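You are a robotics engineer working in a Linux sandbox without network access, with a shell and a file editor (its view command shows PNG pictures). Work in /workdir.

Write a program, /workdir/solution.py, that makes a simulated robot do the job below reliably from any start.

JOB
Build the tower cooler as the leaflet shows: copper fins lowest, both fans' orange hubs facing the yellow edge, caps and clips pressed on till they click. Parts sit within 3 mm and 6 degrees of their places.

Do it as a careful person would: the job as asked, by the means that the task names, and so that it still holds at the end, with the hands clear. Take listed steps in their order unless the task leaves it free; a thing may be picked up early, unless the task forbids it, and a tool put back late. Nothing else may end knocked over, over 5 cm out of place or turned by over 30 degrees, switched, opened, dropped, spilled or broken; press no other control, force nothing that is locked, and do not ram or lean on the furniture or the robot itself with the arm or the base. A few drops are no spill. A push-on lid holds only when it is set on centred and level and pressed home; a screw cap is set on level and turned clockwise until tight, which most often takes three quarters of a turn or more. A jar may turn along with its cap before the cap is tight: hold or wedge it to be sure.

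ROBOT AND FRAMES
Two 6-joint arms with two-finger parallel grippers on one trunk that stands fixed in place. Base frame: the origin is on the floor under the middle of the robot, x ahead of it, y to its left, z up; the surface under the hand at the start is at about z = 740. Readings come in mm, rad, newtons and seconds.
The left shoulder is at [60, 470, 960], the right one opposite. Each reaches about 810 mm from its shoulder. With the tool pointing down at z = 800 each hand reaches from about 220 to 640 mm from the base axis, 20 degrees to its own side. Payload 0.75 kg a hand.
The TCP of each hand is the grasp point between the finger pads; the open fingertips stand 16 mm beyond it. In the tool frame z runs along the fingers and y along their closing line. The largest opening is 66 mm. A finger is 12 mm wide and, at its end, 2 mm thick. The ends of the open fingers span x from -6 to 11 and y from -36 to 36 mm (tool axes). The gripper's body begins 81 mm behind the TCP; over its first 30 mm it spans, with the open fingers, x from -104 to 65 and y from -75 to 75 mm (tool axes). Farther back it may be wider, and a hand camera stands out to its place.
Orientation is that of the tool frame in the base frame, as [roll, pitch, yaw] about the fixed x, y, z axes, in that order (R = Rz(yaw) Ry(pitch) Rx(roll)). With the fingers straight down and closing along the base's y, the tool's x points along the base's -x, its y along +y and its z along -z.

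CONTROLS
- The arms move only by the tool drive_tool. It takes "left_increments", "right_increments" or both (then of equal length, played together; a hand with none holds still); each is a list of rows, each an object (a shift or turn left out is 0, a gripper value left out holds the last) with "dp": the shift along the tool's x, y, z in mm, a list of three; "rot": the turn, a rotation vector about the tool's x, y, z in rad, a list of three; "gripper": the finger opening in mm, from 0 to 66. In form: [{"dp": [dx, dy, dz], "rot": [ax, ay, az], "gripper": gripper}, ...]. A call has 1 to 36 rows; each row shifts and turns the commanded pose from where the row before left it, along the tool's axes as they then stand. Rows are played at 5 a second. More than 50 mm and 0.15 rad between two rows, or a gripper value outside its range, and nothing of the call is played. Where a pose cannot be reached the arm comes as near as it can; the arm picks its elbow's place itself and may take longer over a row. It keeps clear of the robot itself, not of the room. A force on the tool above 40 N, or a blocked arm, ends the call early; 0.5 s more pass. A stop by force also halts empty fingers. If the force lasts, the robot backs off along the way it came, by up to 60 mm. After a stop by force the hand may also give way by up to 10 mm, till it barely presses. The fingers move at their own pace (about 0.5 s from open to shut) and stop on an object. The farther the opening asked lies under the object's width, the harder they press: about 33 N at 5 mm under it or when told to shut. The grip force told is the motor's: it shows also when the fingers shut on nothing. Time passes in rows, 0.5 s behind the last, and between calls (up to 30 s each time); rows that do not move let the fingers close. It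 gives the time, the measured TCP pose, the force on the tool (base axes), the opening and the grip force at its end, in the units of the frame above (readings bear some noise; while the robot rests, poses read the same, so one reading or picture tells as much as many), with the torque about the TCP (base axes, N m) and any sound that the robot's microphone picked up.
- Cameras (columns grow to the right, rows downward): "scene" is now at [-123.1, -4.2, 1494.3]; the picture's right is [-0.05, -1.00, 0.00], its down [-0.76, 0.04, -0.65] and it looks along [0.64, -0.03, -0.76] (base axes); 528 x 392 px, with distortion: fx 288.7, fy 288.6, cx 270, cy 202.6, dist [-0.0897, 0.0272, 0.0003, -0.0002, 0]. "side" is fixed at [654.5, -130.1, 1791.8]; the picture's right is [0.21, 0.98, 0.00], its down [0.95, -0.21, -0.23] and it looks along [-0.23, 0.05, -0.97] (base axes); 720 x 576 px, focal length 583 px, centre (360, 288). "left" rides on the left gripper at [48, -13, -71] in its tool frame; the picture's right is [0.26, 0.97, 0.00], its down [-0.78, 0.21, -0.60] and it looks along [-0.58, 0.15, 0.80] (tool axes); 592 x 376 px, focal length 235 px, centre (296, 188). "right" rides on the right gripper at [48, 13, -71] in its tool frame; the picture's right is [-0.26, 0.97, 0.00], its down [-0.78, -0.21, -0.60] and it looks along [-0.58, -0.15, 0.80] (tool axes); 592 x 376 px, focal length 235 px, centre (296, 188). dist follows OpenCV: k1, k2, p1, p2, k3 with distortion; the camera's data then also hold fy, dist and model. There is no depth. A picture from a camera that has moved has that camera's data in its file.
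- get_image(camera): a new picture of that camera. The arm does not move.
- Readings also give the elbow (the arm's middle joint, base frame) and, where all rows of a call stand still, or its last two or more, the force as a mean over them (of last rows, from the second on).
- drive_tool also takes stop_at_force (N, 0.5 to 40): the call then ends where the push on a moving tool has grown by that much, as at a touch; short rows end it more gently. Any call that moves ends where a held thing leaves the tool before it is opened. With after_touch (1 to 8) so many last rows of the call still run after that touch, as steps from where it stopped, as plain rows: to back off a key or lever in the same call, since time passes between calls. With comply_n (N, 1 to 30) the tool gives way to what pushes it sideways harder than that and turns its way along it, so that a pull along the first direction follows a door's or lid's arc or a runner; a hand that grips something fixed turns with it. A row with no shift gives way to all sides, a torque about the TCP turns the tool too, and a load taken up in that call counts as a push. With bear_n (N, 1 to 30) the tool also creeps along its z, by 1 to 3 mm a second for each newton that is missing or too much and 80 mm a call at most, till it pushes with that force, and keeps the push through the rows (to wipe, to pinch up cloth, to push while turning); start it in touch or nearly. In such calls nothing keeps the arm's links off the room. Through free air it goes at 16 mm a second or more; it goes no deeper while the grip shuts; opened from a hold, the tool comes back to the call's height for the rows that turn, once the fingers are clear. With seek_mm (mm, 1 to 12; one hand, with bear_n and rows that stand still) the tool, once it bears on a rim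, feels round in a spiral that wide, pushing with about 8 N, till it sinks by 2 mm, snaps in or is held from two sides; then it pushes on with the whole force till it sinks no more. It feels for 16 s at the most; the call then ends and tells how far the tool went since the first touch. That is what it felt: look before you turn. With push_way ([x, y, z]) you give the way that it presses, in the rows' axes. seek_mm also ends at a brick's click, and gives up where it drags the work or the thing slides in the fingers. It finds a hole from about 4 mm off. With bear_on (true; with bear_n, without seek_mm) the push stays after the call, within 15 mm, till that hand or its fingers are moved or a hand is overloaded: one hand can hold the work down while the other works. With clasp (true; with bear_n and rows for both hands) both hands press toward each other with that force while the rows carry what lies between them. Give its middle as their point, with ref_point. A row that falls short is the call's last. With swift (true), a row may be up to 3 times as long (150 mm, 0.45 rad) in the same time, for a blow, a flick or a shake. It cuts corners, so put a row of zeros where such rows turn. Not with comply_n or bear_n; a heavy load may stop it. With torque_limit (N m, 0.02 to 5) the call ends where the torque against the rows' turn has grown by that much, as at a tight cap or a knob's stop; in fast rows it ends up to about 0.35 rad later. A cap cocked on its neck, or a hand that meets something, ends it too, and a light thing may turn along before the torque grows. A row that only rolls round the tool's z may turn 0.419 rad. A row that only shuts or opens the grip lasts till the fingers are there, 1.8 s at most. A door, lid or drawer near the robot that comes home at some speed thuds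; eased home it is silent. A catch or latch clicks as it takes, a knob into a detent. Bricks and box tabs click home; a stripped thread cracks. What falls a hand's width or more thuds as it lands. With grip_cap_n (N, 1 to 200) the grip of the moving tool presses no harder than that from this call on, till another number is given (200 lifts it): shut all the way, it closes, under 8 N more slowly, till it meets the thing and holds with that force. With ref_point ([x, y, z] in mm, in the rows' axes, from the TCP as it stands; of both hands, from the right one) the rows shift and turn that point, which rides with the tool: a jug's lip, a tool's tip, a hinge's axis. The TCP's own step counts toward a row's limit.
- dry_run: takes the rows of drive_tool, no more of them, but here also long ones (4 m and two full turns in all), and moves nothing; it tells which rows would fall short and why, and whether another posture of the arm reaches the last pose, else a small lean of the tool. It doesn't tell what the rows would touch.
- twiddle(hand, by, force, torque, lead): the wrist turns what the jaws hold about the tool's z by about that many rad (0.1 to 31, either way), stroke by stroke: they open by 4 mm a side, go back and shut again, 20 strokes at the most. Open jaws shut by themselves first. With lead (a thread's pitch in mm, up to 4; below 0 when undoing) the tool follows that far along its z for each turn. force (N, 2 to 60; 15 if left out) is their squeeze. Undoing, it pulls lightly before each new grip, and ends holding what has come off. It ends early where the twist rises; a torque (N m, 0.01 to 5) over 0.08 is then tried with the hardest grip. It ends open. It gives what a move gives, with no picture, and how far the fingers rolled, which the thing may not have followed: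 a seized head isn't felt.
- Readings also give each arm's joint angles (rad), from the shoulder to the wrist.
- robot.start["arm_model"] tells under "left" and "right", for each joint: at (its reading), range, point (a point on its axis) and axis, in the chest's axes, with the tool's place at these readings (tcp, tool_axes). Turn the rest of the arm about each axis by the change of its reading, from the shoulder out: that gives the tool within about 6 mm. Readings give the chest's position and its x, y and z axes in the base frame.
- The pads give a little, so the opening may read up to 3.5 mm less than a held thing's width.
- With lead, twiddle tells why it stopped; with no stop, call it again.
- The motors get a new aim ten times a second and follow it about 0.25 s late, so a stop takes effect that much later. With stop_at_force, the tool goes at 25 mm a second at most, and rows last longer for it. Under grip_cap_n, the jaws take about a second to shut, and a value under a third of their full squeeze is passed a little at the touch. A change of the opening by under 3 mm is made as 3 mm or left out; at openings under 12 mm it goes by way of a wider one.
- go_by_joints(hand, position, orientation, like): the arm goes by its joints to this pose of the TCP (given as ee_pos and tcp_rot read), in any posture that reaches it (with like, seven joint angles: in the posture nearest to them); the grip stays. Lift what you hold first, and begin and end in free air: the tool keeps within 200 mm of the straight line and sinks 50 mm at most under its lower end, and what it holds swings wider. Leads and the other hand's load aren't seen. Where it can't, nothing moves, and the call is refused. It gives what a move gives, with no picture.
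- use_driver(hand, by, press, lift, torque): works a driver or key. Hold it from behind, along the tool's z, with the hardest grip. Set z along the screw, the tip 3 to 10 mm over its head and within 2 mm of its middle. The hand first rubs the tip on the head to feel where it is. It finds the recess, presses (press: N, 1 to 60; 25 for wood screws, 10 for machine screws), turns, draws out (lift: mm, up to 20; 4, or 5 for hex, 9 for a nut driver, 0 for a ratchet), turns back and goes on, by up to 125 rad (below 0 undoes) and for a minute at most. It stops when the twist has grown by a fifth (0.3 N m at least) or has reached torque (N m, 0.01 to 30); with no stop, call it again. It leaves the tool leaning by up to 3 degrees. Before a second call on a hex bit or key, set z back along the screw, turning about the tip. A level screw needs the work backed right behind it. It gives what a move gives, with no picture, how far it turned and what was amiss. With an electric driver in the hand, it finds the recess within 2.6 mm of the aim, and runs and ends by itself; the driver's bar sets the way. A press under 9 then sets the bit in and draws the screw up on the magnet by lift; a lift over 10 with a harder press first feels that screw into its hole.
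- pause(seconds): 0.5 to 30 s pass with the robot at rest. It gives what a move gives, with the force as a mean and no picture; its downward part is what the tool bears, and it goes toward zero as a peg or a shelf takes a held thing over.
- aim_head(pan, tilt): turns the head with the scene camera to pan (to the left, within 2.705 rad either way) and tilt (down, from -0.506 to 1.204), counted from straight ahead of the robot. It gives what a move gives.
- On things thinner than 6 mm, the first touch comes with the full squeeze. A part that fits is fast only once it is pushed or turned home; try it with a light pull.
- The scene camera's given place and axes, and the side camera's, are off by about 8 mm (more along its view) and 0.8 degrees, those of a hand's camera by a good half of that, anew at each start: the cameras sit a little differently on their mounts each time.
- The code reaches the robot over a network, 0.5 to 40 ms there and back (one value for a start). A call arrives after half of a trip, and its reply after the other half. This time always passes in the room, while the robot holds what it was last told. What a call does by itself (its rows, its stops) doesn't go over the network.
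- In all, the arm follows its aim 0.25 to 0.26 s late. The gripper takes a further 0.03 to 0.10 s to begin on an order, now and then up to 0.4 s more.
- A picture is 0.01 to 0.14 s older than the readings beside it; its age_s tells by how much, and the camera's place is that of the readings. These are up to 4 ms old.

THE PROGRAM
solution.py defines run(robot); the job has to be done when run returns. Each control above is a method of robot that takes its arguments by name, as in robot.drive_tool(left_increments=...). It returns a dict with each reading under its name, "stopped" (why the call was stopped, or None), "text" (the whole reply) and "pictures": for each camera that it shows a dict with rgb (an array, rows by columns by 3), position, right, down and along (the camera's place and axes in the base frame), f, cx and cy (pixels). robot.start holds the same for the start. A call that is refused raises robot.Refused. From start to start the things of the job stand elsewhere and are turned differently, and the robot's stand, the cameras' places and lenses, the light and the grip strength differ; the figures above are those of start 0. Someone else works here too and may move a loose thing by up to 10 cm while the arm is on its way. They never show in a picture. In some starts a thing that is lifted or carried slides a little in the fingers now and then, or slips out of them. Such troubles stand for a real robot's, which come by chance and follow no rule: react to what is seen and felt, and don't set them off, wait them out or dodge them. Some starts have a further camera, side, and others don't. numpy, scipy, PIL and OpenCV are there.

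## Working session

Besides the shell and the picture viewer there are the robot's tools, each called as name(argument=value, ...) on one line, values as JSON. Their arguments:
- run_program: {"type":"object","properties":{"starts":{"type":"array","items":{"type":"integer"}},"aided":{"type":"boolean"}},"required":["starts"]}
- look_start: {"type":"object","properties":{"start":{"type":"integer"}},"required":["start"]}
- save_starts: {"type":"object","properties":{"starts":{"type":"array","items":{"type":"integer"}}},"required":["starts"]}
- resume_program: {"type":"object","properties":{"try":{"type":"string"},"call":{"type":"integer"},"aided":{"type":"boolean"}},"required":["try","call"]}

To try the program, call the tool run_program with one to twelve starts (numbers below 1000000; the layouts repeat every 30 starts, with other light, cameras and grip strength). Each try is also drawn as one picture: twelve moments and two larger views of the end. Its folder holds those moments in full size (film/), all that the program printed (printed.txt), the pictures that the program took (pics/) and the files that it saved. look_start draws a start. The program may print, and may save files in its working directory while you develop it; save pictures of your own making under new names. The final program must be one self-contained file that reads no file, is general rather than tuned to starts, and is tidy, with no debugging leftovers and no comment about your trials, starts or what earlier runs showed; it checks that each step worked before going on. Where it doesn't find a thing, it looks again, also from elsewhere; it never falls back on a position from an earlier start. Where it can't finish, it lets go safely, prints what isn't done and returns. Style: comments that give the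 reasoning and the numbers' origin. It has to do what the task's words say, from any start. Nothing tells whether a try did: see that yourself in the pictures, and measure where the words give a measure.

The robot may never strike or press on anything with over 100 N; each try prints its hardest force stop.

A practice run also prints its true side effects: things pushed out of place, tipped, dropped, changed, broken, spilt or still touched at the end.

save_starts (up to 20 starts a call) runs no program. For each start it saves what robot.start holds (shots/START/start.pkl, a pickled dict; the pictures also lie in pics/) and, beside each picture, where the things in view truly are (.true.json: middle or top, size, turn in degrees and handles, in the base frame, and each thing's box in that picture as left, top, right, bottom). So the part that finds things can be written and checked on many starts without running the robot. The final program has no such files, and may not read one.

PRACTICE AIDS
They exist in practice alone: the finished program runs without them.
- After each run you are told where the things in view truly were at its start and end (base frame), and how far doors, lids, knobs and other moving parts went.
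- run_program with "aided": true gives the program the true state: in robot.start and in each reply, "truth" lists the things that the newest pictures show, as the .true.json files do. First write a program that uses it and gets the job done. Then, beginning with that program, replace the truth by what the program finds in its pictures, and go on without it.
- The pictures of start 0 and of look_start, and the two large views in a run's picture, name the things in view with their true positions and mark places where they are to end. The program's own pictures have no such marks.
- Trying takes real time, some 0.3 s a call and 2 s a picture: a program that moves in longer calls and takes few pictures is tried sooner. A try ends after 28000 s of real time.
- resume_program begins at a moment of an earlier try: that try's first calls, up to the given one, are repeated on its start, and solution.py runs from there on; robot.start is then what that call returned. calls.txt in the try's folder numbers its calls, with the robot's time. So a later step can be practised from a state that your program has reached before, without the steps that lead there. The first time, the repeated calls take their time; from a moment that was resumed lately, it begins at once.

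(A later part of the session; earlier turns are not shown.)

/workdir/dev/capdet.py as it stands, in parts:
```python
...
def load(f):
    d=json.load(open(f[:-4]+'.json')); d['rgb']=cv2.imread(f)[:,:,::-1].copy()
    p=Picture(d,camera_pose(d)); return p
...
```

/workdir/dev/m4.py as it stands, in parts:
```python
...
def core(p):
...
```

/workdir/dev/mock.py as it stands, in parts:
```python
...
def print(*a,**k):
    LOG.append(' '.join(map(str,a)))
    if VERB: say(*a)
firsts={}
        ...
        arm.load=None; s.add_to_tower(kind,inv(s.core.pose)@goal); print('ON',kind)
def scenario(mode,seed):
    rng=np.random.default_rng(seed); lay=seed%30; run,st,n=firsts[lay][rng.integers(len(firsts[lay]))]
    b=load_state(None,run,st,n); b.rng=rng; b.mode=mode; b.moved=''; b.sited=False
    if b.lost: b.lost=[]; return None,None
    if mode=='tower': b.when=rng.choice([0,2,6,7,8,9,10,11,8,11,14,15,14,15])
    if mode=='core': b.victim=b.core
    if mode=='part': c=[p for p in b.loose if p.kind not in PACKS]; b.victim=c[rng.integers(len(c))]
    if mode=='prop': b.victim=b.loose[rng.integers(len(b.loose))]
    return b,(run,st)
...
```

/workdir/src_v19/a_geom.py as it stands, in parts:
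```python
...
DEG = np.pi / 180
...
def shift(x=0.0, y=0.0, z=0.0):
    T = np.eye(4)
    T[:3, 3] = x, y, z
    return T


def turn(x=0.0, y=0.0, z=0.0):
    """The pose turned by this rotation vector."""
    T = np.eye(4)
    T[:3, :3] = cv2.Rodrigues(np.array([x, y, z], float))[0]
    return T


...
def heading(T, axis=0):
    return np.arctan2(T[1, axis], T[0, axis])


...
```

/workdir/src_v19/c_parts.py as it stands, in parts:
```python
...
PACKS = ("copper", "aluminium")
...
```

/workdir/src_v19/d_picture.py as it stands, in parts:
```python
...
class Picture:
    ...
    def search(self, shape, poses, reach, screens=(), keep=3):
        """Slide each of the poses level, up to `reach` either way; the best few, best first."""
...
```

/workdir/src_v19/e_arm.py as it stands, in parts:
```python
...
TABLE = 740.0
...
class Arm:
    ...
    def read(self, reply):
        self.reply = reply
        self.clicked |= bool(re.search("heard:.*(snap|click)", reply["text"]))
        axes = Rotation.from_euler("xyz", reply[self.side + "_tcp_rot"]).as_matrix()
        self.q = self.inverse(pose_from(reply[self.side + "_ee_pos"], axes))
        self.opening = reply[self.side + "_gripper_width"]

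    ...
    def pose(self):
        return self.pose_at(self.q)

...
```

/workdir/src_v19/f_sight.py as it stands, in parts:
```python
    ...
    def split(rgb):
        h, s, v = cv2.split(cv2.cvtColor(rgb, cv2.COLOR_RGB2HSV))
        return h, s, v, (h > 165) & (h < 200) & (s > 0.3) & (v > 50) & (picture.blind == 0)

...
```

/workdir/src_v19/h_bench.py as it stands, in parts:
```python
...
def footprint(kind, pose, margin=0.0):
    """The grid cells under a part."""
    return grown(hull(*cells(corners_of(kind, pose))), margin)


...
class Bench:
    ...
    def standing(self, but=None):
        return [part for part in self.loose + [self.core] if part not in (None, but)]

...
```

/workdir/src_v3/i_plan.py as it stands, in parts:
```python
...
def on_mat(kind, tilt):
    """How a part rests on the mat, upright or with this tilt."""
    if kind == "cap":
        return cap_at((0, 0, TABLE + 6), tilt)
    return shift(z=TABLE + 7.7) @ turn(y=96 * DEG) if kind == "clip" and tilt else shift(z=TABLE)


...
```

run_program(starts=[454,455,456,457,458,459,460,461,462,463,464,465], aided=true)

```text
start 454: the program ran to its end; ended at 1128 s after 773 calls; force stops 0; side effects: none; picture: runs/092_start454/film.png
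truly, at the start (base frame, mm): cooler core middle [495.0, 22.0, 796.0], turned -87.0 degrees; fan cradle middle [338.0, -137.0, 751.0], turned -112.0 degrees; copper fin pack middle [390.0, 202.0, 759.0], turned -119.0 degrees; copper fin pack middle [507.0, 261.0, 759.0], turned -119.0 degrees; aluminium fin pack middle [376.0, 333.0, 759.0], turned -119.0 degrees; aluminium fin pack middle [456.0, 166.0, 759.0], turned -119.0 degrees; aluminium fin pack middle [324.0, 238.0, 759.0], turned -119.0 degrees; aluminium fin pack middle [442.0, 297.0, 759.0], turned -119.0 degrees; top cover middle [504.0, -113.0, 744.0], turned -67.0 degrees; cooler fan middle [649.0, -337.0, 780.0], turned -100.0 degrees; cooler fan middle [593.0, -251.0, 780.0], turned -174.0 degrees; pipe cap middle [652.0, -176.0, 746.0], turned 163.0 degrees; pipe cap middle [524.0, -331.0, 746.0], turned 13.0 degrees; pipe cap middle [589.0, -162.0, 746.0], turned -89.0 degrees; pipe cap middle [379.0, -7.0, 746.0], turned -31.0 degrees; fan clip middle [467.0, -199.0, 746.0], turned -93.0 degrees
truly, at the end (base frame, mm): cooler core middle [334.0, 4.0, 796.0], turned -89.0 degrees; fan cradle middle [334.0, 4.0, 779.0], turned -89.0 degrees; copper fin pack middle [334.0, 4.0, 788.0], turned -89.0 degrees; copper fin pack middle [334.0, 4.0, 797.0], turned 91.0 degrees; aluminium fin pack middle [334.0, 4.0, 822.0], turned 91.0 degrees; aluminium fin pack middle [334.0, 4.0, 814.0], turned -89.0 degrees; aluminium fin pack middle [334.0, 4.0, 805.0], turned -89.0 degrees; aluminium fin pack middle [334.0, 4.0, 830.0], turned 91.0 degrees; top cover middle [334.0, 4.0, 839.0], turned -89.0 degrees; cooler fan middle [369.0, 4.0, 817.0], turned -89.0 degrees; cooler fan middle [299.0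, 3.0, 817.0], turned -89.0 degrees; pipe cap middle [346.0, -13.0, 850.0], turned -149.0 degrees; pipe cap middle [322.0, 21.0, 850.0], turned 60.0 degrees; pipe cap middle [346.0, 21.0, 850.0], turned -53.0 degrees; pipe cap middle [322.0, -13.0, 850.0], turned -58.0 degrees; fan clip middle [334.0, 38.0, 856.0], turned -89.0 degrees
159 Once more, as the core is not where it was.
773 built 16 cpu 95

start 455: the program ran to its end; ended at 1018 s after 715 calls; force stops 0; side effects: none; picture: runs/092_start455/film.png
truly, at the start (base frame, mm): cooler core middle [383.0, 85.0, 796.0], turned -90.0 degrees; fan cradle middle [318.0, -66.0, 751.0], turned -96.0 degrees; copper fin pack middle [508.0, 258.0, 759.0], turned -84.0 degrees; copper fin pack middle [572.0, 373.0, 759.0], turned -84.0 degrees; aluminium fin pack middle [422.0, 358.0, 759.0], turned -84.0 degrees; aluminium fin pack middle [582.0, 266.0, 759.0], turned -84.0 degrees; aluminium fin pack middle [433.0, 250.0, 759.0], turned -84.0 degrees; aluminium fin pack middle [497.0, 365.0, 759.0], turned -84.0 degrees; top cover middle [272.0, -222.0, 744.0], turned -114.0 degrees; cooler fan middle [522.0, -267.0, 780.0], turned -87.0 degrees; cooler fan middle [536.0, -180.0, 780.0], turned 165.0 degrees; pipe cap middle [603.0, -40.0, 746.0], turned -95.0 degrees; pipe cap middle [438.0, -17.0, 746.0], turned -9.0 degrees; pipe cap middle [561.0, 52.0, 746.0], turned 78.0 degrees; pipe cap middle [437.0, -49.0, 746.0], turned -7.0 degrees; fan clip middle [298.0, -185.0, 752.0], turned 68.0 degrees
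truly, at the end (base frame, mm): cooler core middle [326.0, 9.0, 796.0], turned -97.0 degrees; fan cradle middle [326.0, 10.0, 779.0], turned 83.0 degrees; copper fin pack middle [326.0, 10.0, 788.0], turned -97.0 degrees; copper fin pack middle [326.0, 10.0, 797.0], turned -97.0 degrees; aluminium fin pack middle [326.0, 10.0, 822.0], turned -97.0 degrees; aluminium fin pack middle [326.0, 10.0, 814.0], turned -97.0 degrees; aluminium fin pack middle [326.0, 10.0, 805.0], turned -97.0 degrees; aluminium fin pack middle [326.0, 10.0, 830.0], turned -97.0 degrees; top cover middle [326.0, 10.0, 839.0], turned -97.0 degrees; cooler fan middle [361.0, 6.0, 817.0], turned -97.0 degrees; cooler fan middle [291.0, 14.0, 817.0], turned -97.0 degrees; pipe cap middle [336.0, -9.0, 850.0], turned -71.0 degrees; pipe cap middle [312.0, -6.0, 850.0], turned 13.0 degrees; pipe cap middle [340.0, 25.0, 850.0], turned 70.0 degrees; pipe cap middle [316.0, 28.0, 850.0], turned 15.0 degrees; fan clip middle [330.0, 43.0, 856.0], turned -97.0 degrees
715 built 16 cpu 92

start 456: the program ran to its end; ended at 969 s after 664 calls; force stops 0; side effects: none; picture: runs/092_start456/film.png
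truly, at the start (base frame, mm): cooler core middle [439.0, 14.0, 796.0], turned 80.0 degrees; fan cradle middle [419.0, -142.0, 751.0], turned -96.0 degrees; copper fin pack middle [545.0, 190.0, 759.0], turned -73.0 degrees; copper fin pack middle [585.0, 315.0, 759.0], turned -73.0 degrees; aluminium fin pack middle [441.0, 271.0, 759.0], turned -73.0 degrees; aluminium fin pack middle [616.0, 212.0, 759.0], turned -73.0 degrees; aluminium fin pack middle [473.0, 168.0, 759.0], turned -73.0 degrees; aluminium fin pack middle [513.0, 293.0, 759.0], turned -73.0 degrees; top cover middle [594.0, 48.0, 744.0], turned -30.0 degrees; cooler fan middle [554.0, -203.0, 780.0], turned -101.0 degrees; cooler fan middle [650.0, -189.0, 780.0], turned 124.0 degrees; pipe cap middle [302.0, -39.0, 746.0], turned -46.0 degrees; pipe cap middle [634.0, -103.0, 746.0], turned 31.0 degrees; pipe cap middle [341.0, 51.0, 746.0], turned -31.0 degrees; pipe cap middle [697.0, -268.0, 746.0], turned 132.0 degrees; fan clip middle [349.0, -356.0, 746.0], turned 70.0 degrees
truly, at the end (base frame, mm): cooler core middle [348.0, 4.0, 796.0], turned 81.0 degrees; fan cradle middle [349.0, 3.0, 779.0], turned -99.0 degrees; copper fin pack middle [349.0, 4.0, 788.0], turned -99.0 degrees; copper fin pack middle [349.0, 4.0, 797.0], turned -99.0 degrees; aluminium fin pack middle [348.0, 4.0, 814.0], turned -99.0 degrees; aluminium fin pack middle [348.0, 4.0, 830.0], turned -99.0 degrees; aluminium fin pack middle [348.0, 4.0, 805.0], turned -99.0 degrees; aluminium fin pack middle [348.0, 4.0, 822.0], turned -99.0 degrees; top cover middle [348.0, 4.0, 839.0], turned -99.0 degrees; cooler fan middle [383.0, -2.0, 817.0], turned 81.0 degrees; cooler fan middle [313.0, 9.0, 817.0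], turned 81.0 degrees; pipe cap middle [363.0, 19.0, 850.0], turned -69.0 degrees; pipe cap middle [339.0, 23.0, 850.0], turned 67.0 degrees; pipe cap middle [358.0, -15.0, 850.0], turned -63.0 degrees; pipe cap middle [334.0, -11.0, 850.0], turned 179.0 degrees; fan clip middle [354.0, 38.0, 856.0], turned -99.0 degrees
664 built 16 cpu 82

start 457: the program ran to its end; ended at 1077 s after 747 calls; force stops 0; side effects: none; picture: runs/092_start457/film.png
truly, at the start (base frame, mm): cooler core middle [494.0, -109.0, 796.0], turned -91.0 degrees; fan cradle middle [314.0, 47.0, 751.0], turned 180.0 degrees; copper fin pack middle [527.0, 93.0, 759.0], turned -76.0 degrees; copper fin pack middle [574.0, 216.0, 759.0], turned -76.0 degrees; aluminium fin pack middle [428.0, 180.0, 759.0], turned -76.0 degrees; aluminium fin pack middle [600.0, 111.0, 759.0], turned -76.0 degrees; aluminium fin pack middle [455.0, 75.0, 759.0], turned -76.0 degrees; aluminium fin pack middle [501.0, 198.0, 759.0], turned -76.0 degrees; top cover middle [657.0, -224.0, 744.0], turned 43.0 degrees; cooler fan middle [731.0, -374.0, 780.0], turned 166.0 degrees; cooler fan middle [645.0, -412.0, 780.0], turned -85.0 degrees; pipe cap middle [373.0, -137.0, 746.0], turned 79.0 degrees; pipe cap middle [490.0, -202.0, 746.0], turned -6.0 degrees; pipe cap middle [581.0, -322.0, 746.0], turned -14.0 degrees; pipe cap middle [422.0, -297.0, 754.0], turned -78.0 degrees; fan clip middle [648.0, -95.0, 746.0], turned -152.0 degrees
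truly, at the end (base frame, mm): cooler core middle [339.0, -8.0, 796.0], turned -99.0 degrees; fan cradle middle [339.0, -8.0, 779.0], turned -99.0 degrees; copper fin pack middle [339.0, -9.0, 797.0], turned -99.0 degrees; copper fin pack middle [339.0, -9.0, 788.0], turned -99.0 degrees; aluminium fin pack middle [339.0, -9.0, 814.0], turned -99.0 degrees; aluminium fin pack middle [339.0, -8.0, 830.0], turned -99.0 degrees; aluminium fin pack middle [339.0, -9.0, 805.0], turned -99.0 degrees; aluminium fin pack middle [339.0, -8.0, 822.0], turned -99.0 degrees; top cover middle [339.0, -9.0, 839.0], turned 81.0 degrees; cooler fan middle [374.0, -13.0, 817.0], turned -99.0 degrees; cooler fan middle [304.0, -2.0, 817.0], turned -99.0 degrees; pipe cap middle [354.0, 6.0, 850.0], turned 37.0 degrees; pipe cap middle [324.0, -23.0, 850.0], turned 30.0 degrees; pipe cap middle [330.0, 10.0, 850.0], turned 36.0 degrees; pipe cap middle [348.0, -27.0, 850.0], turned -58.0 degrees; fan clip middle [334.0, -42.0, 856.0], turned -99.0 degrees
747 built 16 cpu 86

start 458: the program ran to its end; ended at 1162 s after 788 calls; force stops 0; side effects: none; picture: runs/092_start458/film.png
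truly, at the start (base frame, mm): cooler core middle [499.0, -94.0, 796.0], turned -165.0 degrees; fan cradle middle [407.0, -229.0, 751.0], turned -94.0 degrees; copper fin pack middle [448.0, 112.0, 759.0], turned -68.0 degrees; copper fin pack middle [478.0, 240.0, 759.0], turned -68.0 degrees; aluminium fin pack middle [339.0, 184.0, 759.0], turned -68.0 degrees; aluminium fin pack middle [518.0, 140.0, 759.0], turned -68.0 degrees; aluminium fin pack middle [379.0, 84.0, 759.0], turned -68.0 degrees; aluminium fin pack middle [408.0, 212.0, 759.0], turned -68.0 degrees; top cover middle [261.0, -344.0, 744.0], turned -7.0 degrees; cooler fan middle [522.0, -231.0, 780.0], turned 152.0 degrees; cooler fan middle [531.0, -347.0, 780.0], turned -67.0 degrees; pipe cap middle [453.0, -480.0, 746.0], turned -171.0 degrees; pipe cap middle [645.0, -362.0, 746.0], turned 119.0 degrees; pipe cap middle [360.0, -74.0, 746.0], turned -41.0 degrees; pipe cap middle [570.0, -415.0, 746.0], turned 88.0 degrees; fan clip middle [381.0, -302.0, 750.0], turned 90.0 degrees
truly, at the end (base frame, mm): cooler core middle [312.0, -24.0, 796.0], turned -131.0 degrees; fan cradle middle [312.0, -24.0, 779.0], turned -131.0 degrees; copper fin pack middle [312.0, -24.0, 788.0], turned -131.0 degrees; copper fin pack middle [312.0, -24.0, 797.0], turned -131.0 degrees; aluminium fin pack middle [312.0, -24.0, 814.0], turned -131.0 degrees; aluminium fin pack middle [313.0, -24.0, 830.0], turned -131.0 degrees; aluminium fin pack middle [312.0, -24.0, 805.0], turned -130.0 degrees; aluminium fin pack middle [312.0, -24.0, 822.0], turned -131.0 degrees; top cover middle [313.0, -24.0, 839.0], turned 49.0 degrees; cooler fan middle [285.0, -1.0, 817.0], turned -131.0 degrees; cooler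 fan middle [339.0, -47.0, 817.0], turned -131.0 degrees; pipe cap middle [314.0, -3.0, 850.0], turned -105.0 degrees; pipe cap middle [310.0, -45.0, 850.0], turned 170.0 degrees; pipe cap middle [292.0, -29.0, 850.0], turned 7.0 degrees; pipe cap middle [333.0, -19.0, 850.0], turned 170.0 degrees; fan clip middle [290.0, -50.0, 856.0], turned -131.0 degrees
788 built 16 cpu 102

start 459: the program ran to its end; ended at 1081 s after 750 calls; force stops 0; side effects: none; picture: runs/092_start459/film.png
truly, at the start (base frame, mm): cooler core middle [500.0, -85.0, 796.0], turned -90.0 degrees; fan cradle middle [491.0, -239.0, 751.0], turned -80.0 degrees; copper fin pack middle [511.0, 110.0, 759.0], turned -88.0 degrees; copper fin pack middle [582.0, 221.0, 759.0], turned -88.0 degrees; aluminium fin pack middle [433.0, 216.0, 759.0], turned -88.0 degrees; aluminium fin pack middle [586.0, 113.0, 759.0], turned -88.0 degrees; aluminium fin pack middle [436.0, 108.0, 759.0], turned -88.0 degrees; aluminium fin pack middle [508.0, 218.0, 759.0], turned -88.0 degrees; top cover middle [624.0, -63.0, 744.0], turned 154.0 degrees; cooler fan middle [312.0, -463.0, 780.0], turned -164.0 degrees; cooler fan middle [650.0, -480.0, 780.0], turned 24.0 degrees; pipe cap middle [374.0, -245.0, 746.0], turned -12.0 degrees; pipe cap middle [629.0, -202.0, 746.0], turned -164.0 degrees; pipe cap middle [460.0, 12.0, 746.0], turned 133.0 degrees; pipe cap middle [300.0, -240.0, 746.0], turned -120.0 degrees; fan clip middle [536.0, -363.0, 746.0], turned -176.0 degrees
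truly, at the end (base frame, mm): cooler core middle [331.0, -5.0, 796.0], turned -106.0 degrees; fan cradle middle [331.0, -5.0, 779.0], turned -105.0 degrees; copper fin pack middle [330.0, -5.0, 788.0], turned -106.0 degrees; copper fin pack middle [330.0, -5.0, 797.0], turned -106.0 degrees; aluminium fin pack middle [330.0, -5.0, 814.0], turned -106.0 degrees; aluminium fin pack middle [330.0, -5.0, 830.0], turned -106.0 degrees; aluminium fin pack middle [330.0, -5.0, 805.0], turned -106.0 degrees; aluminium fin pack middle [330.0, -5.0, 822.0], turned -106.0 degrees; top cover middle [330.0, -5.0, 839.0], turned -106.0 degrees; cooler fan middle [296.0, 4.0, 817.0], turned -106.0 degrees; cooler fan middle [364.0, -14.0, 817.0], turned -106.0 degrees; pipe cap middle [315.0, -18.0, 850.0], turned 20.0 degrees; pipe cap middle [338.0, -25.0, 850.0], turned -133.0 degrees; pipe cap middle [347.0, 8.0, 850.0], turned 120.0 degrees; pipe cap middle [324.0, 14.0, 850.0], turned -104.0 degrees; fan clip middle [340.0, 28.0, 856.0], turned 75.0 degrees
493 Once more, as the right arm stopped in row 5 (right hand): the held thing left the tool.
750 built 16 cpu 86

start 460: the program ran to its end; ended at 1062 s after 734 calls; force stops 0; side effects: none; picture: runs/092_start460/film.png
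truly, at the start (base frame, mm): cooler core middle [519.0, -58.0, 796.0], turned -88.0 degrees; fan cradle middle [353.0, -227.0, 751.0], turned 174.0 degrees; copper fin pack middle [487.0, 116.0, 759.0], turned -80.0 degrees; copper fin pack middle [542.0, 236.0, 759.0], turned -80.0 degrees; aluminium fin pack middle [394.0, 209.0, 759.0], turned -80.0 degrees; aluminium fin pack middle [561.0, 130.0, 759.0], turned -80.0 degrees; aluminium fin pack middle [413.0, 103.0, 759.0], turned -80.0 degrees; aluminium fin pack middle [468.0, 222.0, 759.0], turned -80.0 degrees; top cover middle [395.0, -105.0, 744.0], turned 91.0 degrees; cooler fan middle [435.0, -242.0, 780.0], turned -96.0 degrees; cooler fan middle [631.0, -291.0, 780.0], turned -156.0 degrees; pipe cap middle [616.0, -184.0, 746.0], turned 84.0 degrees; pipe cap middle [320.0, -467.0, 746.0], turned -133.0 degrees; pipe cap middle [667.0, -451.0, 746.0], turned -18.0 degrees; pipe cap middle [659.0, -204.0, 746.0], turned 167.0 degrees; fan clip middle [314.0, -104.0, 746.0], turned 29.0 degrees
truly, at the end (base frame, mm): cooler core middle [356.0, -27.0, 796.0], turned -97.0 degrees; fan cradle middle [356.0, -28.0, 779.0], turned -97.0 degrees; copper fin pack middle [356.0, -28.0, 788.0], turned -97.0 degrees; copper fin pack middle [356.0, -27.0, 797.0], turned -97.0 degrees; aluminium fin pack middle [356.0, -27.0, 814.0], turned -97.0 degrees; aluminium fin pack middle [356.0, -27.0, 830.0], turned -97.0 degrees; aluminium fin pack middle [356.0, -28.0, 805.0], turned -97.0 degrees; aluminium fin pack middle [356.0, -27.0, 822.0], turned -97.0 degrees; top cover middle [356.0, -27.0, 839.0], turned 83.0 degrees; cooler fan middle [321.0, -23.0, 817.0], turned -97.0 degrees; cooler fan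 middle [390.0, -32.0, 817.0], turned -97.0 degrees; pipe cap middle [370.0, -12.0, 850.0], turned 103.0 degrees; pipe cap middle [346.0, -9.0, 850.0], turned -68.0 degrees; pipe cap middle [342.0, -43.0, 850.0], turned 33.0 degrees; pipe cap middle [366.0, -46.0, 850.0], turned -157.0 degrees; fan clip middle [360.0, 6.0, 856.0], turned -97.0 degrees
734 built 16 cpu 97

start 461: the program ran to its end; ended at 997 s after 708 calls; force stops 0; side effects: none; picture: runs/092_start461/film.png
truly, at the start (base frame, mm): cooler core middle [449.0, 31.0, 796.0], turned -95.0 degrees; fan cradle middle [457.0, -115.0, 751.0], turned -111.0 degrees; copper fin pack middle [421.0, 203.0, 759.0], turned -109.0 degrees; copper fin pack middle [527.0, 280.0, 759.0], turned -109.0 degrees; aluminium fin pack middle [385.0, 329.0, 759.0], turned -109.0 degrees; aluminium fin pack middle [492.0, 178.0, 759.0], turned -109.0 degrees; aluminium fin pack middle [350.0, 227.0, 759.0], turned -109.0 degrees; aluminium fin pack middle [456.0, 305.0, 759.0], turned -109.0 degrees; top cover middle [597.0, -113.0, 744.0], turned -105.0 degrees; cooler fan middle [687.0, -329.0, 780.0], turned -150.0 degrees; cooler fan middle [629.0, 36.0, 780.0], turned -68.0 degrees; pipe cap middle [578.0, -5.0, 746.0], turned -7.0 degrees; pipe cap middle [601.0, -109.0, 754.0], turned -85.0 degrees; pipe cap middle [374.0, -227.0, 746.0], turned 174.0 degrees; pipe cap middle [296.0, -101.0, 746.0], turned -150.0 degrees; fan clip middle [382.0, -374.0, 746.0], turned 88.0 degrees
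truly, at the end (base frame, mm): cooler core middle [327.0, 8.0, 796.0], turned -94.0 degrees; fan cradle middle [327.0, 8.0, 779.0], turned -94.0 degrees; copper fin pack middle [327.0, 8.0, 788.0], turned -94.0 degrees; copper fin pack middle [327.0, 8.0, 797.0], turned -94.0 degrees; aluminium fin pack middle [327.0, 8.0, 822.0], turned -94.0 degrees; aluminium fin pack middle [327.0, 8.0, 814.0], turned -94.0 degrees; aluminium fin pack middle [327.0, 8.0, 805.0], turned -94.0 degrees; aluminium fin pack middle [327.0, 8.0, 830.0], turned -94.0 degrees; top cover middle [327.0, 8.0, 839.0], turned -94.0 degrees; cooler fan middle [291.0, 10.0, 817.0], turned -94.0 degrees; cooler fan middle [362.0, 4.0, 817.0], turned -94.0 degrees; pipe cap middle [338.0, -10.0, 850.0], turned 55.0 degrees; pipe cap middle [316.0, 26.0, 850.0], turned -55.0 degrees; pipe cap middle [314.0, -8.0, 850.0], turned -159.0 degrees; pipe cap middle [340.0, 24.0, 850.0], turned -137.0 degrees; fan clip middle [324.0, -26.0, 856.0], turned 86.0 degrees
708 built 16 cpu 87

start 462: the program ran to its end; ended at 1267 s after 882 calls; force stops 0; side effects: none; picture: runs/092_start462/film.png
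truly, at the start (base frame, mm): cooler core middle [512.0, 31.0, 796.0], turned -87.0 degrees; fan cradle middle [435.0, -129.0, 751.0], turned -152.0 degrees; copper fin pack middle [430.0, 188.0, 759.0], turned -102.0 degrees; copper fin pack middle [525.0, 279.0, 759.0], turned -102.0 degrees; aluminium fin pack middle [378.0, 309.0, 759.0], turned -102.0 degrees; aluminium fin pack middle [503.0, 173.0, 759.0], turned -102.0 degrees; aluminium fin pack middle [356.0, 203.0, 759.0], turned -102.0 degrees; aluminium fin pack middle [452.0, 294.0, 759.0], turned -102.0 degrees; top cover middle [593.0, -112.0, 744.0], turned 144.0 degrees; cooler fan middle [671.0, -270.0, 780.0], turned -99.0 degrees; cooler fan middle [612.0, -255.0, 780.0], turned -109.0 degrees; pipe cap middle [345.0, -85.0, 746.0], turned -128.0 degrees; pipe cap middle [310.0, -164.0, 746.0], turned 82.0 degrees; pipe cap middle [719.0, -320.0, 746.0], turned 22.0 degrees; pipe cap middle [338.0, -214.0, 746.0], turned 100.0 degrees; fan clip middle [628.0, -166.0, 746.0], turned 109.0 degrees
truly, at the end (base frame, mm): cooler core middle [347.0, 12.0, 796.0], turned -87.0 degrees; fan cradle middle [347.0, 12.0, 779.0], turned -86.0 degrees; copper fin pack middle [347.0, 12.0, 788.0], turned -87.0 degrees; copper fin pack middle [347.0, 12.0, 797.0], turned -86.0 degrees; aluminium fin pack middle [347.0, 12.0, 822.0], turned -86.0 degrees; aluminium fin pack middle [347.0, 12.0, 814.0], turned -86.0 degrees; aluminium fin pack middle [347.0, 12.0, 805.0], turned -86.0 degrees; aluminium fin pack middle [347.0, 12.0, 830.0], turned -86.0 degrees; top cover middle [347.0, 12.0, 839.0], turned -86.0 degrees; cooler fan middle [312.0, 10.0, 817.0], turned -86.0 degrees; cooler fan middle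 [382.0, 15.0, 817.0], turned -86.0 degrees; pipe cap middle [358.0, 30.0, 850.0], turned -107.0 degrees; pipe cap middle [336.0, -6.0, 850.0], turned 100.0 degrees; pipe cap middle [360.0, -4.0, 850.0], turned 75.0 degrees; pipe cap middle [334.0, 28.0, 850.0], turned 118.0 degrees; fan clip middle [349.0, -22.0, 856.0], turned 93.0 degrees
200 Once more, as the core is not where it was.
620 Once more, as the right arm stopped in row 4 (right hand): the held thing left the tool.
882 built 16 cpu 121

start 463: the program ran to its end; ended at 1102 s after 767 calls; force stops 0; side effects: none; picture: runs/092_start463/film.png
truly, at the start (base frame, mm): cooler core middle [434.0, 51.0, 796.0], turned -81.0 degrees; fan cradle middle [575.0, 3.0, 751.0], turned 1.0 degrees; copper fin pack middle [382.0, 219.0, 759.0], turned -91.0 degrees; copper fin pack middle [458.0, 326.0, 759.0], turned -91.0 degrees; aluminium fin pack middle [308.0, 328.0, 759.0], turned -91.0 degrees; aluminium fin pack middle [457.0, 218.0, 759.0], turned -91.0 degrees; aluminium fin pack middle [307.0, 220.0, 759.0], turned -91.0 degrees; aluminium fin pack middle [383.0, 327.0, 759.0], turned -91.0 degrees; top cover middle [278.0, 108.0, 744.0], turned -169.0 degrees; cooler fan middle [461.0, -95.0, 780.0], turned 57.0 degrees; cooler fan middle [584.0, -325.0, 780.0], turned 76.0 degrees; pipe cap middle [254.0, -264.0, 746.0], turned -22.0 degrees; pipe cap middle [286.0, -262.0, 746.0], turned -131.0 degrees; pipe cap middle [326.0, 51.0, 746.0], turned -102.0 degrees; pipe cap middle [352.0, -295.0, 754.0], turned -93.0 degrees; fan clip middle [335.0, -104.0, 746.0], turned 154.0 degrees
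truly, at the end (base frame, mm): cooler core middle [336.0, 11.0, 796.0], turned -85.0 degrees; fan cradle middle [336.0, 11.0, 779.0], turned -84.0 degrees; copper fin pack middle [336.0, 11.0, 788.0], turned -84.0 degrees; copper fin pack middle [336.0, 11.0, 797.0], turned -85.0 degrees; aluminium fin pack middle [336.0, 11.0, 822.0], turned -85.0 degrees; aluminium fin pack middle [336.0, 11.0, 814.0], turned -85.0 degrees; aluminium fin pack middle [336.0, 11.0, 805.0], turned -85.0 degrees; aluminium fin pack middle [336.0, 11.0, 830.0], turned -85.0 degrees; top cover middle [336.0, 11.0, 839.0], turned 95.0 degrees; cooler fan middle [371.0, 14.0, 817.0], turned -84.0 degrees; cooler fan middle [301.0, 7.0, 817.0], turned -85.0 degrees; pipe cap middle [322.0, 27.0, 850.0], turned -4.0 degrees; pipe cap middle [349.0, -5.0, 850.0], turned -124.0 degrees; pipe cap middle [346.0, 29.0, 850.0], turned -99.0 degrees; pipe cap middle [325.0, -7.0, 850.0], turned -57.0 degrees; fan clip middle [339.0, -23.0, 856.0], turned 94.0 degrees
55 Once more, as the right arm cannot reach a pose.
767 built 16 cpu 91

start 464: the program ran to its end; ended at 1031 s after 708 calls; force stops 0; side effects: none; picture: runs/092_start464/film.png
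truly, at the start (base frame, mm): cooler core middle [479.0, -60.0, 796.0], turned -89.0 degrees; fan cradle middle [370.0, -245.0, 751.0], turned 29.0 degrees; copper fin pack middle [402.0, 97.0, 759.0], turned -101.0 degrees; copper fin pack middle [497.0, 188.0, 759.0], turned -101.0 degrees; aluminium fin pack middle [350.0, 218.0, 759.0], turned -101.0 degrees; aluminium fin pack middle [476.0, 82.0, 759.0], turned -101.0 degrees; aluminium fin pack middle [328.0, 112.0, 759.0], turned -101.0 degrees; aluminium fin pack middle [423.0, 203.0, 759.0], turned -101.0 degrees; top cover middle [313.0, -35.0, 744.0], turned 124.0 degrees; cooler fan middle [587.0, -104.0, 780.0], turned -104.0 degrees; cooler fan middle [522.0, -263.0, 780.0], turned -16.0 degrees; pipe cap middle [672.0, -419.0, 746.0], turned 54.0 degrees; pipe cap middle [545.0, -213.0, 746.0], turned -113.0 degrees; pipe cap middle [651.0, -472.0, 746.0], turned -84.0 degrees; pipe cap middle [587.0, -366.0, 746.0], turned 35.0 degrees; fan clip middle [365.0, -394.0, 752.0], turned 169.0 degrees
truly, at the end (base frame, mm): cooler core middle [369.0, -36.0, 796.0], turned -87.0 degrees; fan cradle middle [369.0, -36.0, 779.0], turned 92.0 degrees; copper fin pack middle [369.0, -36.0, 788.0], turned -88.0 degrees; copper fin pack middle [369.0, -36.0, 797.0], turned -88.0 degrees; aluminium fin pack middle [369.0, -36.0, 830.0], turned -87.0 degrees; aluminium fin pack middle [369.0, -36.0, 814.0], turned -88.0 degrees; aluminium fin pack middle [368.0, -36.0, 805.0], turned -87.0 degrees; aluminium fin pack middle [369.0, -36.0, 822.0], turned -87.0 degrees; top cover middle [368.0, -36.0, 839.0], turned 93.0 degrees; cooler fan middle [404.0, -35.0, 817.0], turned -88.0 degrees; cooler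 fan middle [334.0, -37.0, 817.0], turned -87.0 degrees; pipe cap middle [381.0, -52.0, 850.0], turned 102.0 degrees; pipe cap middle [358.0, -53.0, 850.0], turned -121.0 degrees; pipe cap middle [380.0, -18.0, 850.0], turned -18.0 degrees; pipe cap middle [356.0, -19.0, 850.0], turned 84.0 degrees; fan clip middle [367.0, -2.0, 856.0], turned 93.0 degrees
108 Once more, as the core is not where it was.
708 built 16 cpu 90

start 465: the program ran to its end; ended at 1102 s after 751 calls; force stops 0; side effects: none; picture: runs/092_start465/film.png
truly, at the start (base frame, mm): cooler core middle [422.0, 77.0, 796.0], turned 71.0 degrees; fan cradle middle [308.0, -63.0, 751.0], turned -89.0 degrees; copper fin pack middle [482.0, 262.0, 759.0], turned -73.0 degrees; copper fin pack middle [522.0, 387.0, 759.0], turned -73.0 degrees; aluminium fin pack middle [379.0, 342.0, 759.0], turned -73.0 degrees; aluminium fin pack middle [554.0, 284.0, 759.0], turned -73.0 degrees; aluminium fin pack middle [411.0, 239.0, 759.0], turned -73.0 degrees; aluminium fin pack middle [450.0, 365.0, 759.0], turned -73.0 degrees; top cover middle [508.0, -119.0, 744.0], turned -117.0 degrees; cooler fan middle [558.0, 34.0, 780.0], turned 64.0 degrees; cooler fan middle [517.0, -265.0, 780.0], turned -150.0 degrees; pipe cap middle [323.0, -134.0, 746.0], turned 82.0 degrees; pipe cap middle [385.0, -342.0, 746.0], turned 142.0 degrees; pipe cap middle [258.0, -168.0, 746.0], turned -22.0 degrees; pipe cap middle [398.0, -88.0, 746.0], turned 91.0 degrees; fan clip middle [676.0, -191.0, 746.0], turned -157.0 degrees
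truly, at the end (base frame, mm): cooler core middle [343.0, 6.0, 796.0], turned 68.0 degrees; fan cradle middle [343.0, 6.0, 779.0], turned -112.0 degrees; copper fin pack middle [342.0, 6.0, 788.0], turned -112.0 degrees; copper fin pack middle [342.0, 6.0, 797.0], turned -112.0 degrees; aluminium fin pack middle [342.0, 5.0, 814.0], turned -112.0 degrees; aluminium fin pack middle [342.0, 5.0, 822.0], turned -112.0 degrees; aluminium fin pack middle [342.0, 6.0, 805.0], turned -112.0 degrees; aluminium fin pack middle [343.0, 6.0, 830.0], turned -112.0 degrees; top cover middle [343.0, 6.0, 839.0], turned -112.0 degrees; cooler fan middle [375.0, -7.0, 817.0], turned 68.0 degrees; cooler fan middle [310.0, 20.0, 817.0], turned 68.0 degrees; pipe cap middle [325.0, -6.0, 850.0], turned 102.0 degrees; pipe cap middle [360.0, 17.0, 850.0], turned 179.0 degrees; pipe cap middle [347.0, -15.0, 850.0], turned -27.0 degrees; pipe cap middle [338.0, 26.0, 850.0], turned 82.0 degrees; fan clip middle [356.0, 37.0, 856.0], turned 68.0 degrees
751 built 16 cpu 97
```

```bash
cd /workdir; python dev/end.py 92 2>&1 | cut -c1-200 | head -14; grep -h -B2 "hangs clip" runs/092_*/debug.txt | cut -c1-110 | grep -v "^--" | head -24; echo; sed -n '/^  5[0-9] /p' runs/092_start463/debug.txt | cut -c1-150 | tail -8; python - <<'EOF'
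import glob,re,numpy as np
H={'click':[], 'noclick':[]}
for f in sorted(glob.glob('/workdir/runs/0[6789]*_start*/debug.txt')):
    t=open(f).read()
    for m in re.finditer(r'STEP (\d+) (clip)(.*?)(?=STEP|\Z)',t,re.S):
        P=[l for l in m.group(3).split('\n') if re.search(r'\s+push \d',l)]
        for l in P[:4]:
            z=float(re.search(r'\[(.*?)\]',l).group(1).split()[2])
            if l.strip().endswith('True'): H['click'].append(z); break
        else:
            if len(P)>3: H['noclick'].append(z)
for k,v in H.items(): print(k,len(v),np.percentile(v,[0,5,25,50,75,95,100]).round(1))
EOF
```

```text
092_start454 773 calls 1 troubles []
092_start455 715 calls 0 troubles []
092_start456 664 calls 0 troubles []
092_start457 747 calls 0 troubles []
092_start458 788 calls 0 troubles []
092_start459 750 calls 1 troubles []
092_start460 734 calls 0 troubles []
092_start461 708 calls 0 troubles []
092_start462 882 calls 2 troubles []
092_start463 767 calls 1 troubles []
092_start464 708 calls 1 troubles []
092_start465 751 calls 0 troubles []
 746    push 14 [-0.17 -0.7   2.81] [2.4, -4.7, 14.7] 8.8 False
 748    load clip 0.75 99 [-0.41 -0.7  -0.64 -0.58  0.46 -0.3 ]
 748    hangs clip 0.33007124580213887

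  54    survey cap [ 288.65 -264.32  741.19] 0 0.75 0.0
  54   survey 16 []
  54   STEP 0 cradle
  54 route 306 -> 126 [('l', array([418.,  70.])), ('r', array([352., -30.])), ('l', array([332.,   4.]))]
  55 Once more, as the right arm cannot reach a pose.
  55 route 306 -> 126 [('l', array([418.,  70.])), ('r', array([352., -30.])), ('l', array([332.,   4.]))]
  57    measure cover 0.96 194 [ 1.45 -1.35 -1.62 -0.01 -0.04 -0.05] [1.   0.97]
  59    measure cover 0.85 183 [ 0.19  0.06 -0.4  -0.03  0.01 -0.  ] [1.   0.89]
click 244 [-3.4 -2.5 -1.9 -1.4 -0.8 -0.   1.9]
noclick 58 [-2.1 -1.2 -0.7  0.   4.9  7.4 12. ]
```

```bash
cd /workdir && python - <<'EOF'
import glob,re,numpy as np
for f in sorted(glob.glob('/workdir/runs/0[6789]*_start*/debug.txt')):
    t=open(f).read()
    for m in re.finditer(r'STEP (\d+) (clip)(.*?)(?=STEP|\Z)',t,re.S):
        L=m.group(3).split('\n'); out=[]; show=False
        for i,l in enumerate(L):
            if re.search(r'\s+push 14',l) and l.strip().endswith('False') and float(l.split()[-2])>1:
                z=float(re.search(r'\[(.*?)\]',l).group(1).split()[2]); out.append('p%.1f'%z); show|=z>1
            elif 'sinks to' in l: out.append('| s'+l.split(':')[1].split()[0])
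            elif 'stir' in l: out.append(l.split()[4])
            elif 'heard: snap' in l: out.append('SNAP')
            elif 'over_seat' in l: out.append('look')
            elif 'Once more' in l: out.append('T')
            elif 'tug' in l: out.append('tug')
        if show: print(f.split('/')[-2],m.group(1),' '.join(out)[:170])
EOF
```

```text
060_start210 14 | s8.8 2.7 p2.4 look SNAP
060_start238 14 | s7.2 5.4 5.3 5.4 p5.2 | s5.7 5.4 2.2 SNAP
063_start75 15 | s6.1 6.1 6.4 p6.5 | s6.1 5.3 5.3 p5.3 | s5.8 4.8 3.4 p-1.9 look SNAP
065_start87 14 | s5.8 5.5 5.5 p5.6 | s4.8 -0.5 SNAP
068_start107 14 | s6.4 6.0 6.0 p5.9 | s8.2 5.0 5.0 5.0 p4.9 | s6.3 5.6 5.6 p5.5 | s5.6 3.7 2.3 p1.8 look SNAP
068_start109 14 | s10.2 10.1 9.7 p7.1 | s9.1 8.6 8.5 p7.2 | s7.5 5.6 1.6 SNAP
069_start153 14 T T T T | s12.0 11.9 11.9 p12.0 | s10.9 10.8 10.5 p10.6 | s10.3 10.2 7.2 5.5 5.1 SNAP
070_start115 14 | s8.6 5.7 3.6 1.5 p1.2 look SNAP
070_start115 15 | s8.4 8.0 4.5 1.6 p1.1 look SNAP
070_start130 14 | s11.0 8.0 7.1 7.0 p7.2 | s4.8 0.1 SNAP
070_start132 14 | s9.6 7.6 7.5 7.5 p7.4 | s7.8 7.7 7.8 p7.7 | s5.6 3.0 SNAP
070_start133 14 | s11.4 11.4 11.4 p11.2 | s10.5 10.3 10.3 p10.3 | s6.2 2.9 SNAP
073_start144 14 | s6.3 6.0 6.0 p6.1 | s6.2 2.3 SNAP
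081_start326 15 | s6.4 6.4 6.4 p6.3 | s6.5 0.9 SNAP
081_start421 15 | s7.7 6.6 5.5 3.1 p1.4 look SNAP
081_start424 15 | s9.3 3.5 2.0 p1.2 look SNAP
082_start440 15 | s6.4 6.2 6.3 p6.0 | s8.2 7.0 6.7 0.5 SNAP
084_start444 14 | s7.5 7.4 7.4 p7.4 | s7.4 7.5 7.5 p7.5 | s6.6 2.7 SNAP
084_start445 15 | s7.5 7.5 6.9 p7.0 | s6.0 1.4 SNAP
084_start453 14 | s7.9 4.6 2.5 p1.3 look SNAP
090_start343 15 T T | s6.3 4.1 4.2 4.0 p4.0 look SNAP
092_start463 15 | s8.3 5.1 4.8 4.7 p2.8 look SNAP
092_start464 15 | s7.0 7.1 7.1 p7.1 | s4.3 -0.2 SNAP
```

```bash
cd /workdir && python - <<'EOF'
s=open('dev/mock.py').read()
s=s.replace('''def scenario(mode,seed):''','''POOL={}
def pool():
    if not POOL:
        for lay,v in firsts.items():
            run,st,n=v[0]; d=pickle.load(open('/workdir/runs/%03d_start%d/state_%d.pkl'%(run,st,n),'rb'))
            for k,T in d['parts']: POOL.setdefault(k,[]).append(T)
    return POOL
def shuffle(b,rng):
    P=pool(); parts=[p for p in b.loose if p.kind not in PACKS]; keep=[p for p in b.loose if p.kind in PACKS]
    for p in parts+[b.core]: b.mat|=footprint(p.kind,p.pose,14)&~b.props
    b.loose=keep; b.core.pose=shift(900,900,TABLE)
    for p in [b.core]+sorted(parts,key=lambda p:('cradle','cover','fan','clip','cap').index(p.kind)):
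        room=b.room([p]); gap=rng.choice([6,12,20]) if p.kind!='core' else 22
        for _ in range(3000):
            src=P[p.kind] if p.kind in('core','cradle') else P[rng.choice(['fan','cap','clip','cover',p.kind,p.kind])]
            xy=src[rng.integers(len(src))][:2,3]+rng.normal(0,12,2)
            yaw=rng.uniform(0,7) if p.kind!='core' or rng.random()<.5 else rng.normal(-np.pi/2,.1)
            rest=on_mat(p.kind,90 if p.kind=='clip' else 0); T=shift(*xy)@turn(z=yaw)@rest
            if room[footprint(p.kind,T)].min(initial=99)>=gap and footprint(p.kind,T).any(): break
        else: return False
        p.lay(T,p.kind not in('cap','clip'),rest if p.kind!='cap' else None); b.mat&=~footprint(p.kind,T)
        if p is not b.core: b.loose.append(p)
    b.moved='core %.0f,%.0f,%.0f'%(*b.core.pose[:2,3],heading(b.core.pose)/DEG); return True
def scenario(mode,seed):''')
s=s.replace('''    if mode=='tower': b.when''','''    if mode=='shuffle':
        if not shuffle(b,rng): return None,None
        if rng.random()<.3: c=[p for p in b.standing() if p.kind not in PACKS]; b.victim=b.core if rng.random()<.6 else c[rng.integers(len(c))]
    if mode=='tower': b.when''')
open('dev/mock.py','w').write(s)
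EOF
sed -n 326,334p src/i_plan.py | cut -c1-200; grep -n "def on_mat" -A10 src/c_parts.py | head -14; (timeout 560 python -u dev/mock.py shuffle 0 60 > /tmp/m1.txt 2>&1 &) ; timeout 560 python -u dev/mock.py shuffle 100 60 > /tmp/m2.txt 2>&1; sleep 3; cat /tmp/m1.txt /tmp/m2.txt | wc -l;  cat /tmp/m1.txt /tmp/m2.txt | grep -v " ok $" | cut -c1-230 | head -20
```

```text
        bare = self.mat.copy()
        for part in but:
            bare |= footprint(part.kind, part.pose, 12 if part.kind in ("fan", "core") else 8) & ~self.props
        for part in self.standing():
            if part not in but:
                bare &= ~footprint(part.kind, part.pose, 12 if part.kind in ("fan", "core") else 0)
        return depth_in(bare & ~reserved)

    def spots(self, part, rest, reserved=NOWHERE):
59
```

```bash
cd /workdir && head -8 /tmp/m1.txt | cut -c1-150; cat /tmp/m1.txt /tmp/m2.txt > /tmp/shuf_all.txt; (timeout 570 python -u dev/mock.py shuffle 200 60 > /tmp/m1.txt 2>&1 &) ; timeout 570 python -u dev/mock.py shuffle 300 60 > /tmp/m2.txt 2>&1; sleep 2; cat /tmp/m1.txt /tmp/m2.txt | tee -a /tmp/shuf_all.txt | wc -l;  cat /tmp/m1.txt /tmp/m2.txt | grep -v " ok $" | cut -c1-230 | head -20
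```

```text
shuffle 0 (65, 90) cover->485,-181 site 370,-36 acts 29 pushes 0 t35 ok 
shuffle 1 (66, 91) core 465,-31,-44 site 369,-15 acts 24 pushes 0 t15 ok 
shuffle 2 (70, 122) core 434,25,-96 site 353,6 acts 27 pushes 0 t29 ok 
shuffle 3 (70, 153) core 475,-90,-93 site 378,-22 acts 30 pushes 1 t41 ok 
shuffle 4 (69, 124) core 516,-59,-89 site 338,7 acts 31 pushes 0 t29 ok 
shuffle 5 (66, 95) core->481,54 site 347,-2 acts 26 pushes 0 t19 ok 
shuffle 6 (66, 96) core 476,-26,36 site 364,-11 acts 25 pushes 0 t14 ok 
shuffle 7 (69, 127) core 485,-106,-89 site 346,-9 acts 26 pushes 0 t17 ok 
52
shuffle 205 (69, 115) core 432,87,28 site 398,51 acts 121 pushes 0 t340 FAIL too many acts {'no way to take the cap.': 10}
shuffle 213 (66, 93) core 552,-32,159 site 349,-12 acts 35 pushes 5 t40 ok {'the cradle cannot be lifted out of the way.': 5}
```

```bash
cd /workdir && (timeout 570 python -u dev/mock.py shuffle 400 60 > /tmp/m1.txt 2>&1 &) ; timeout 570 python -u dev/mock.py shuffle 500 60 > /tmp/m2.txt 2>&1; sleep 2; cat /tmp/m1.txt /tmp/m2.txt | tee -a /tmp/shuf_all.txt | wc -l;  cat /tmp/m1.txt /tmp/m2.txt | grep -v " ok $" | cut -c1-230 | head -20
```

```text
72
shuffle 407 (63, 77) core 503,75,29 site 360,-4 acts 26 pushes 1 t15 FAIL no clip can be found that lies fit for a grip {'the clip seems to lie where it cannot be taken': 2}
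```

```bash
cd /workdir && (V=1 timeout 100 python -u dev/mock.py shuffle 0 1 407 > /tmp/m1.txt 2>&1 &); V=1 timeout 110 python -u dev/mock.py shuffle 0 1 205 > /tmp/m2.txt 2>&1; grep -v "^ON\|^   " /tmp/m2.txt | cut -c1-130 | head -48; echo; grep -v "^   " /tmp/m1.txt | cut -c1-130 | tail -14
```

```text
route 200 -> 111 [('l', array([425.,  94.])), ('r', array([354., -15.]))]
pick cradle [320. -73. 751.] right 0
put cradle [ 580. -200.]
pick cap [302.  43. 746.] right 0
put cap [ 390. -270.]
haul left [425.  91.]
haul right [398.  51.]
route 200 -> 190 []
pick cradle [ 580. -200.  751.] right 15
pick copper [554. 393. 759.] left 0
pick copper [452. 310. 759.] left 0
pick aluminium [410. 434. 759.] left 0
pick aluminium [482. 413. 759.] left 0
pick aluminium [380. 331. 760.] left 0
pick aluminium [524. 289. 759.] left 0
pick cover [627. -74. 744.] right 29
put cover [ 550. -220.]
pick cover [ 550. -220.  744.] right 15
pick cap [ 284. -232.  746.] right 8
pick cap [ 657. -256.  746.] right 15
pick cap [ 390. -270.  746.] right 0
put cap [ 460. -280.]
pick cap [ 460. -280.  746.] right 0
put cap [ 510. -260.]
pick cap [ 510. -260.  746.] right 0
put cap [ 530. -230.]
pick cap [ 530. -230.  746.] right 0
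put cap [ 550. -260.]
pick cap [ 424. -292.  746.] right 0
put cap [ 460. -280.]
pick cap [ 460. -280.  746.] right 0
put cap [ 420. -280.]
pick cap [ 420. -280.  746.] right 0
put cap [ 460. -280.]
pick cap [ 460. -280.  746.] right 0
put cap [ 420. -280.]
pick cap [ 420. -280.  746.] right 0
put cap [ 460. -280.]
pick cap [ 460. -280.  746.] right 0
put cap [ 420. -280.]
Once more, as no way to take the cap.
pick cap [ 420. -280.  746.] right 0
put cap [ 460. -280.]
pick cap [ 460. -280.  746.] right 0
put cap [ 420. -280.]
pick cap [ 420. -280.  746.] right 0
put cap [ 460. -280.]
pick cap [ 460. -280.  746.] right 0

pick cap [ 528. -199.  746.] right 8
ON cap
pick fan [ 546. -263.  780.] right 0
ON fan
pick fan [ 701. -238.  780.] right 29
put fan [ 560. -270.]
pick fan [ 560. -270.  780.] right 8
ON fan
push clip [649. -65. 747.] [595. -79. 747.]
pick clip [595. -79. 747.] right 15
ON clip
Once more, as the clip seems to lie where it cannot be taken.
Once more, as the clip seems to lie where it cannot be taken.
shuffle 407 (63, 77) core 503,75,29 site 360,-4 acts 26 pushes 1 t13 FAIL no clip can be found that lies fit for a grip {'the clip
```

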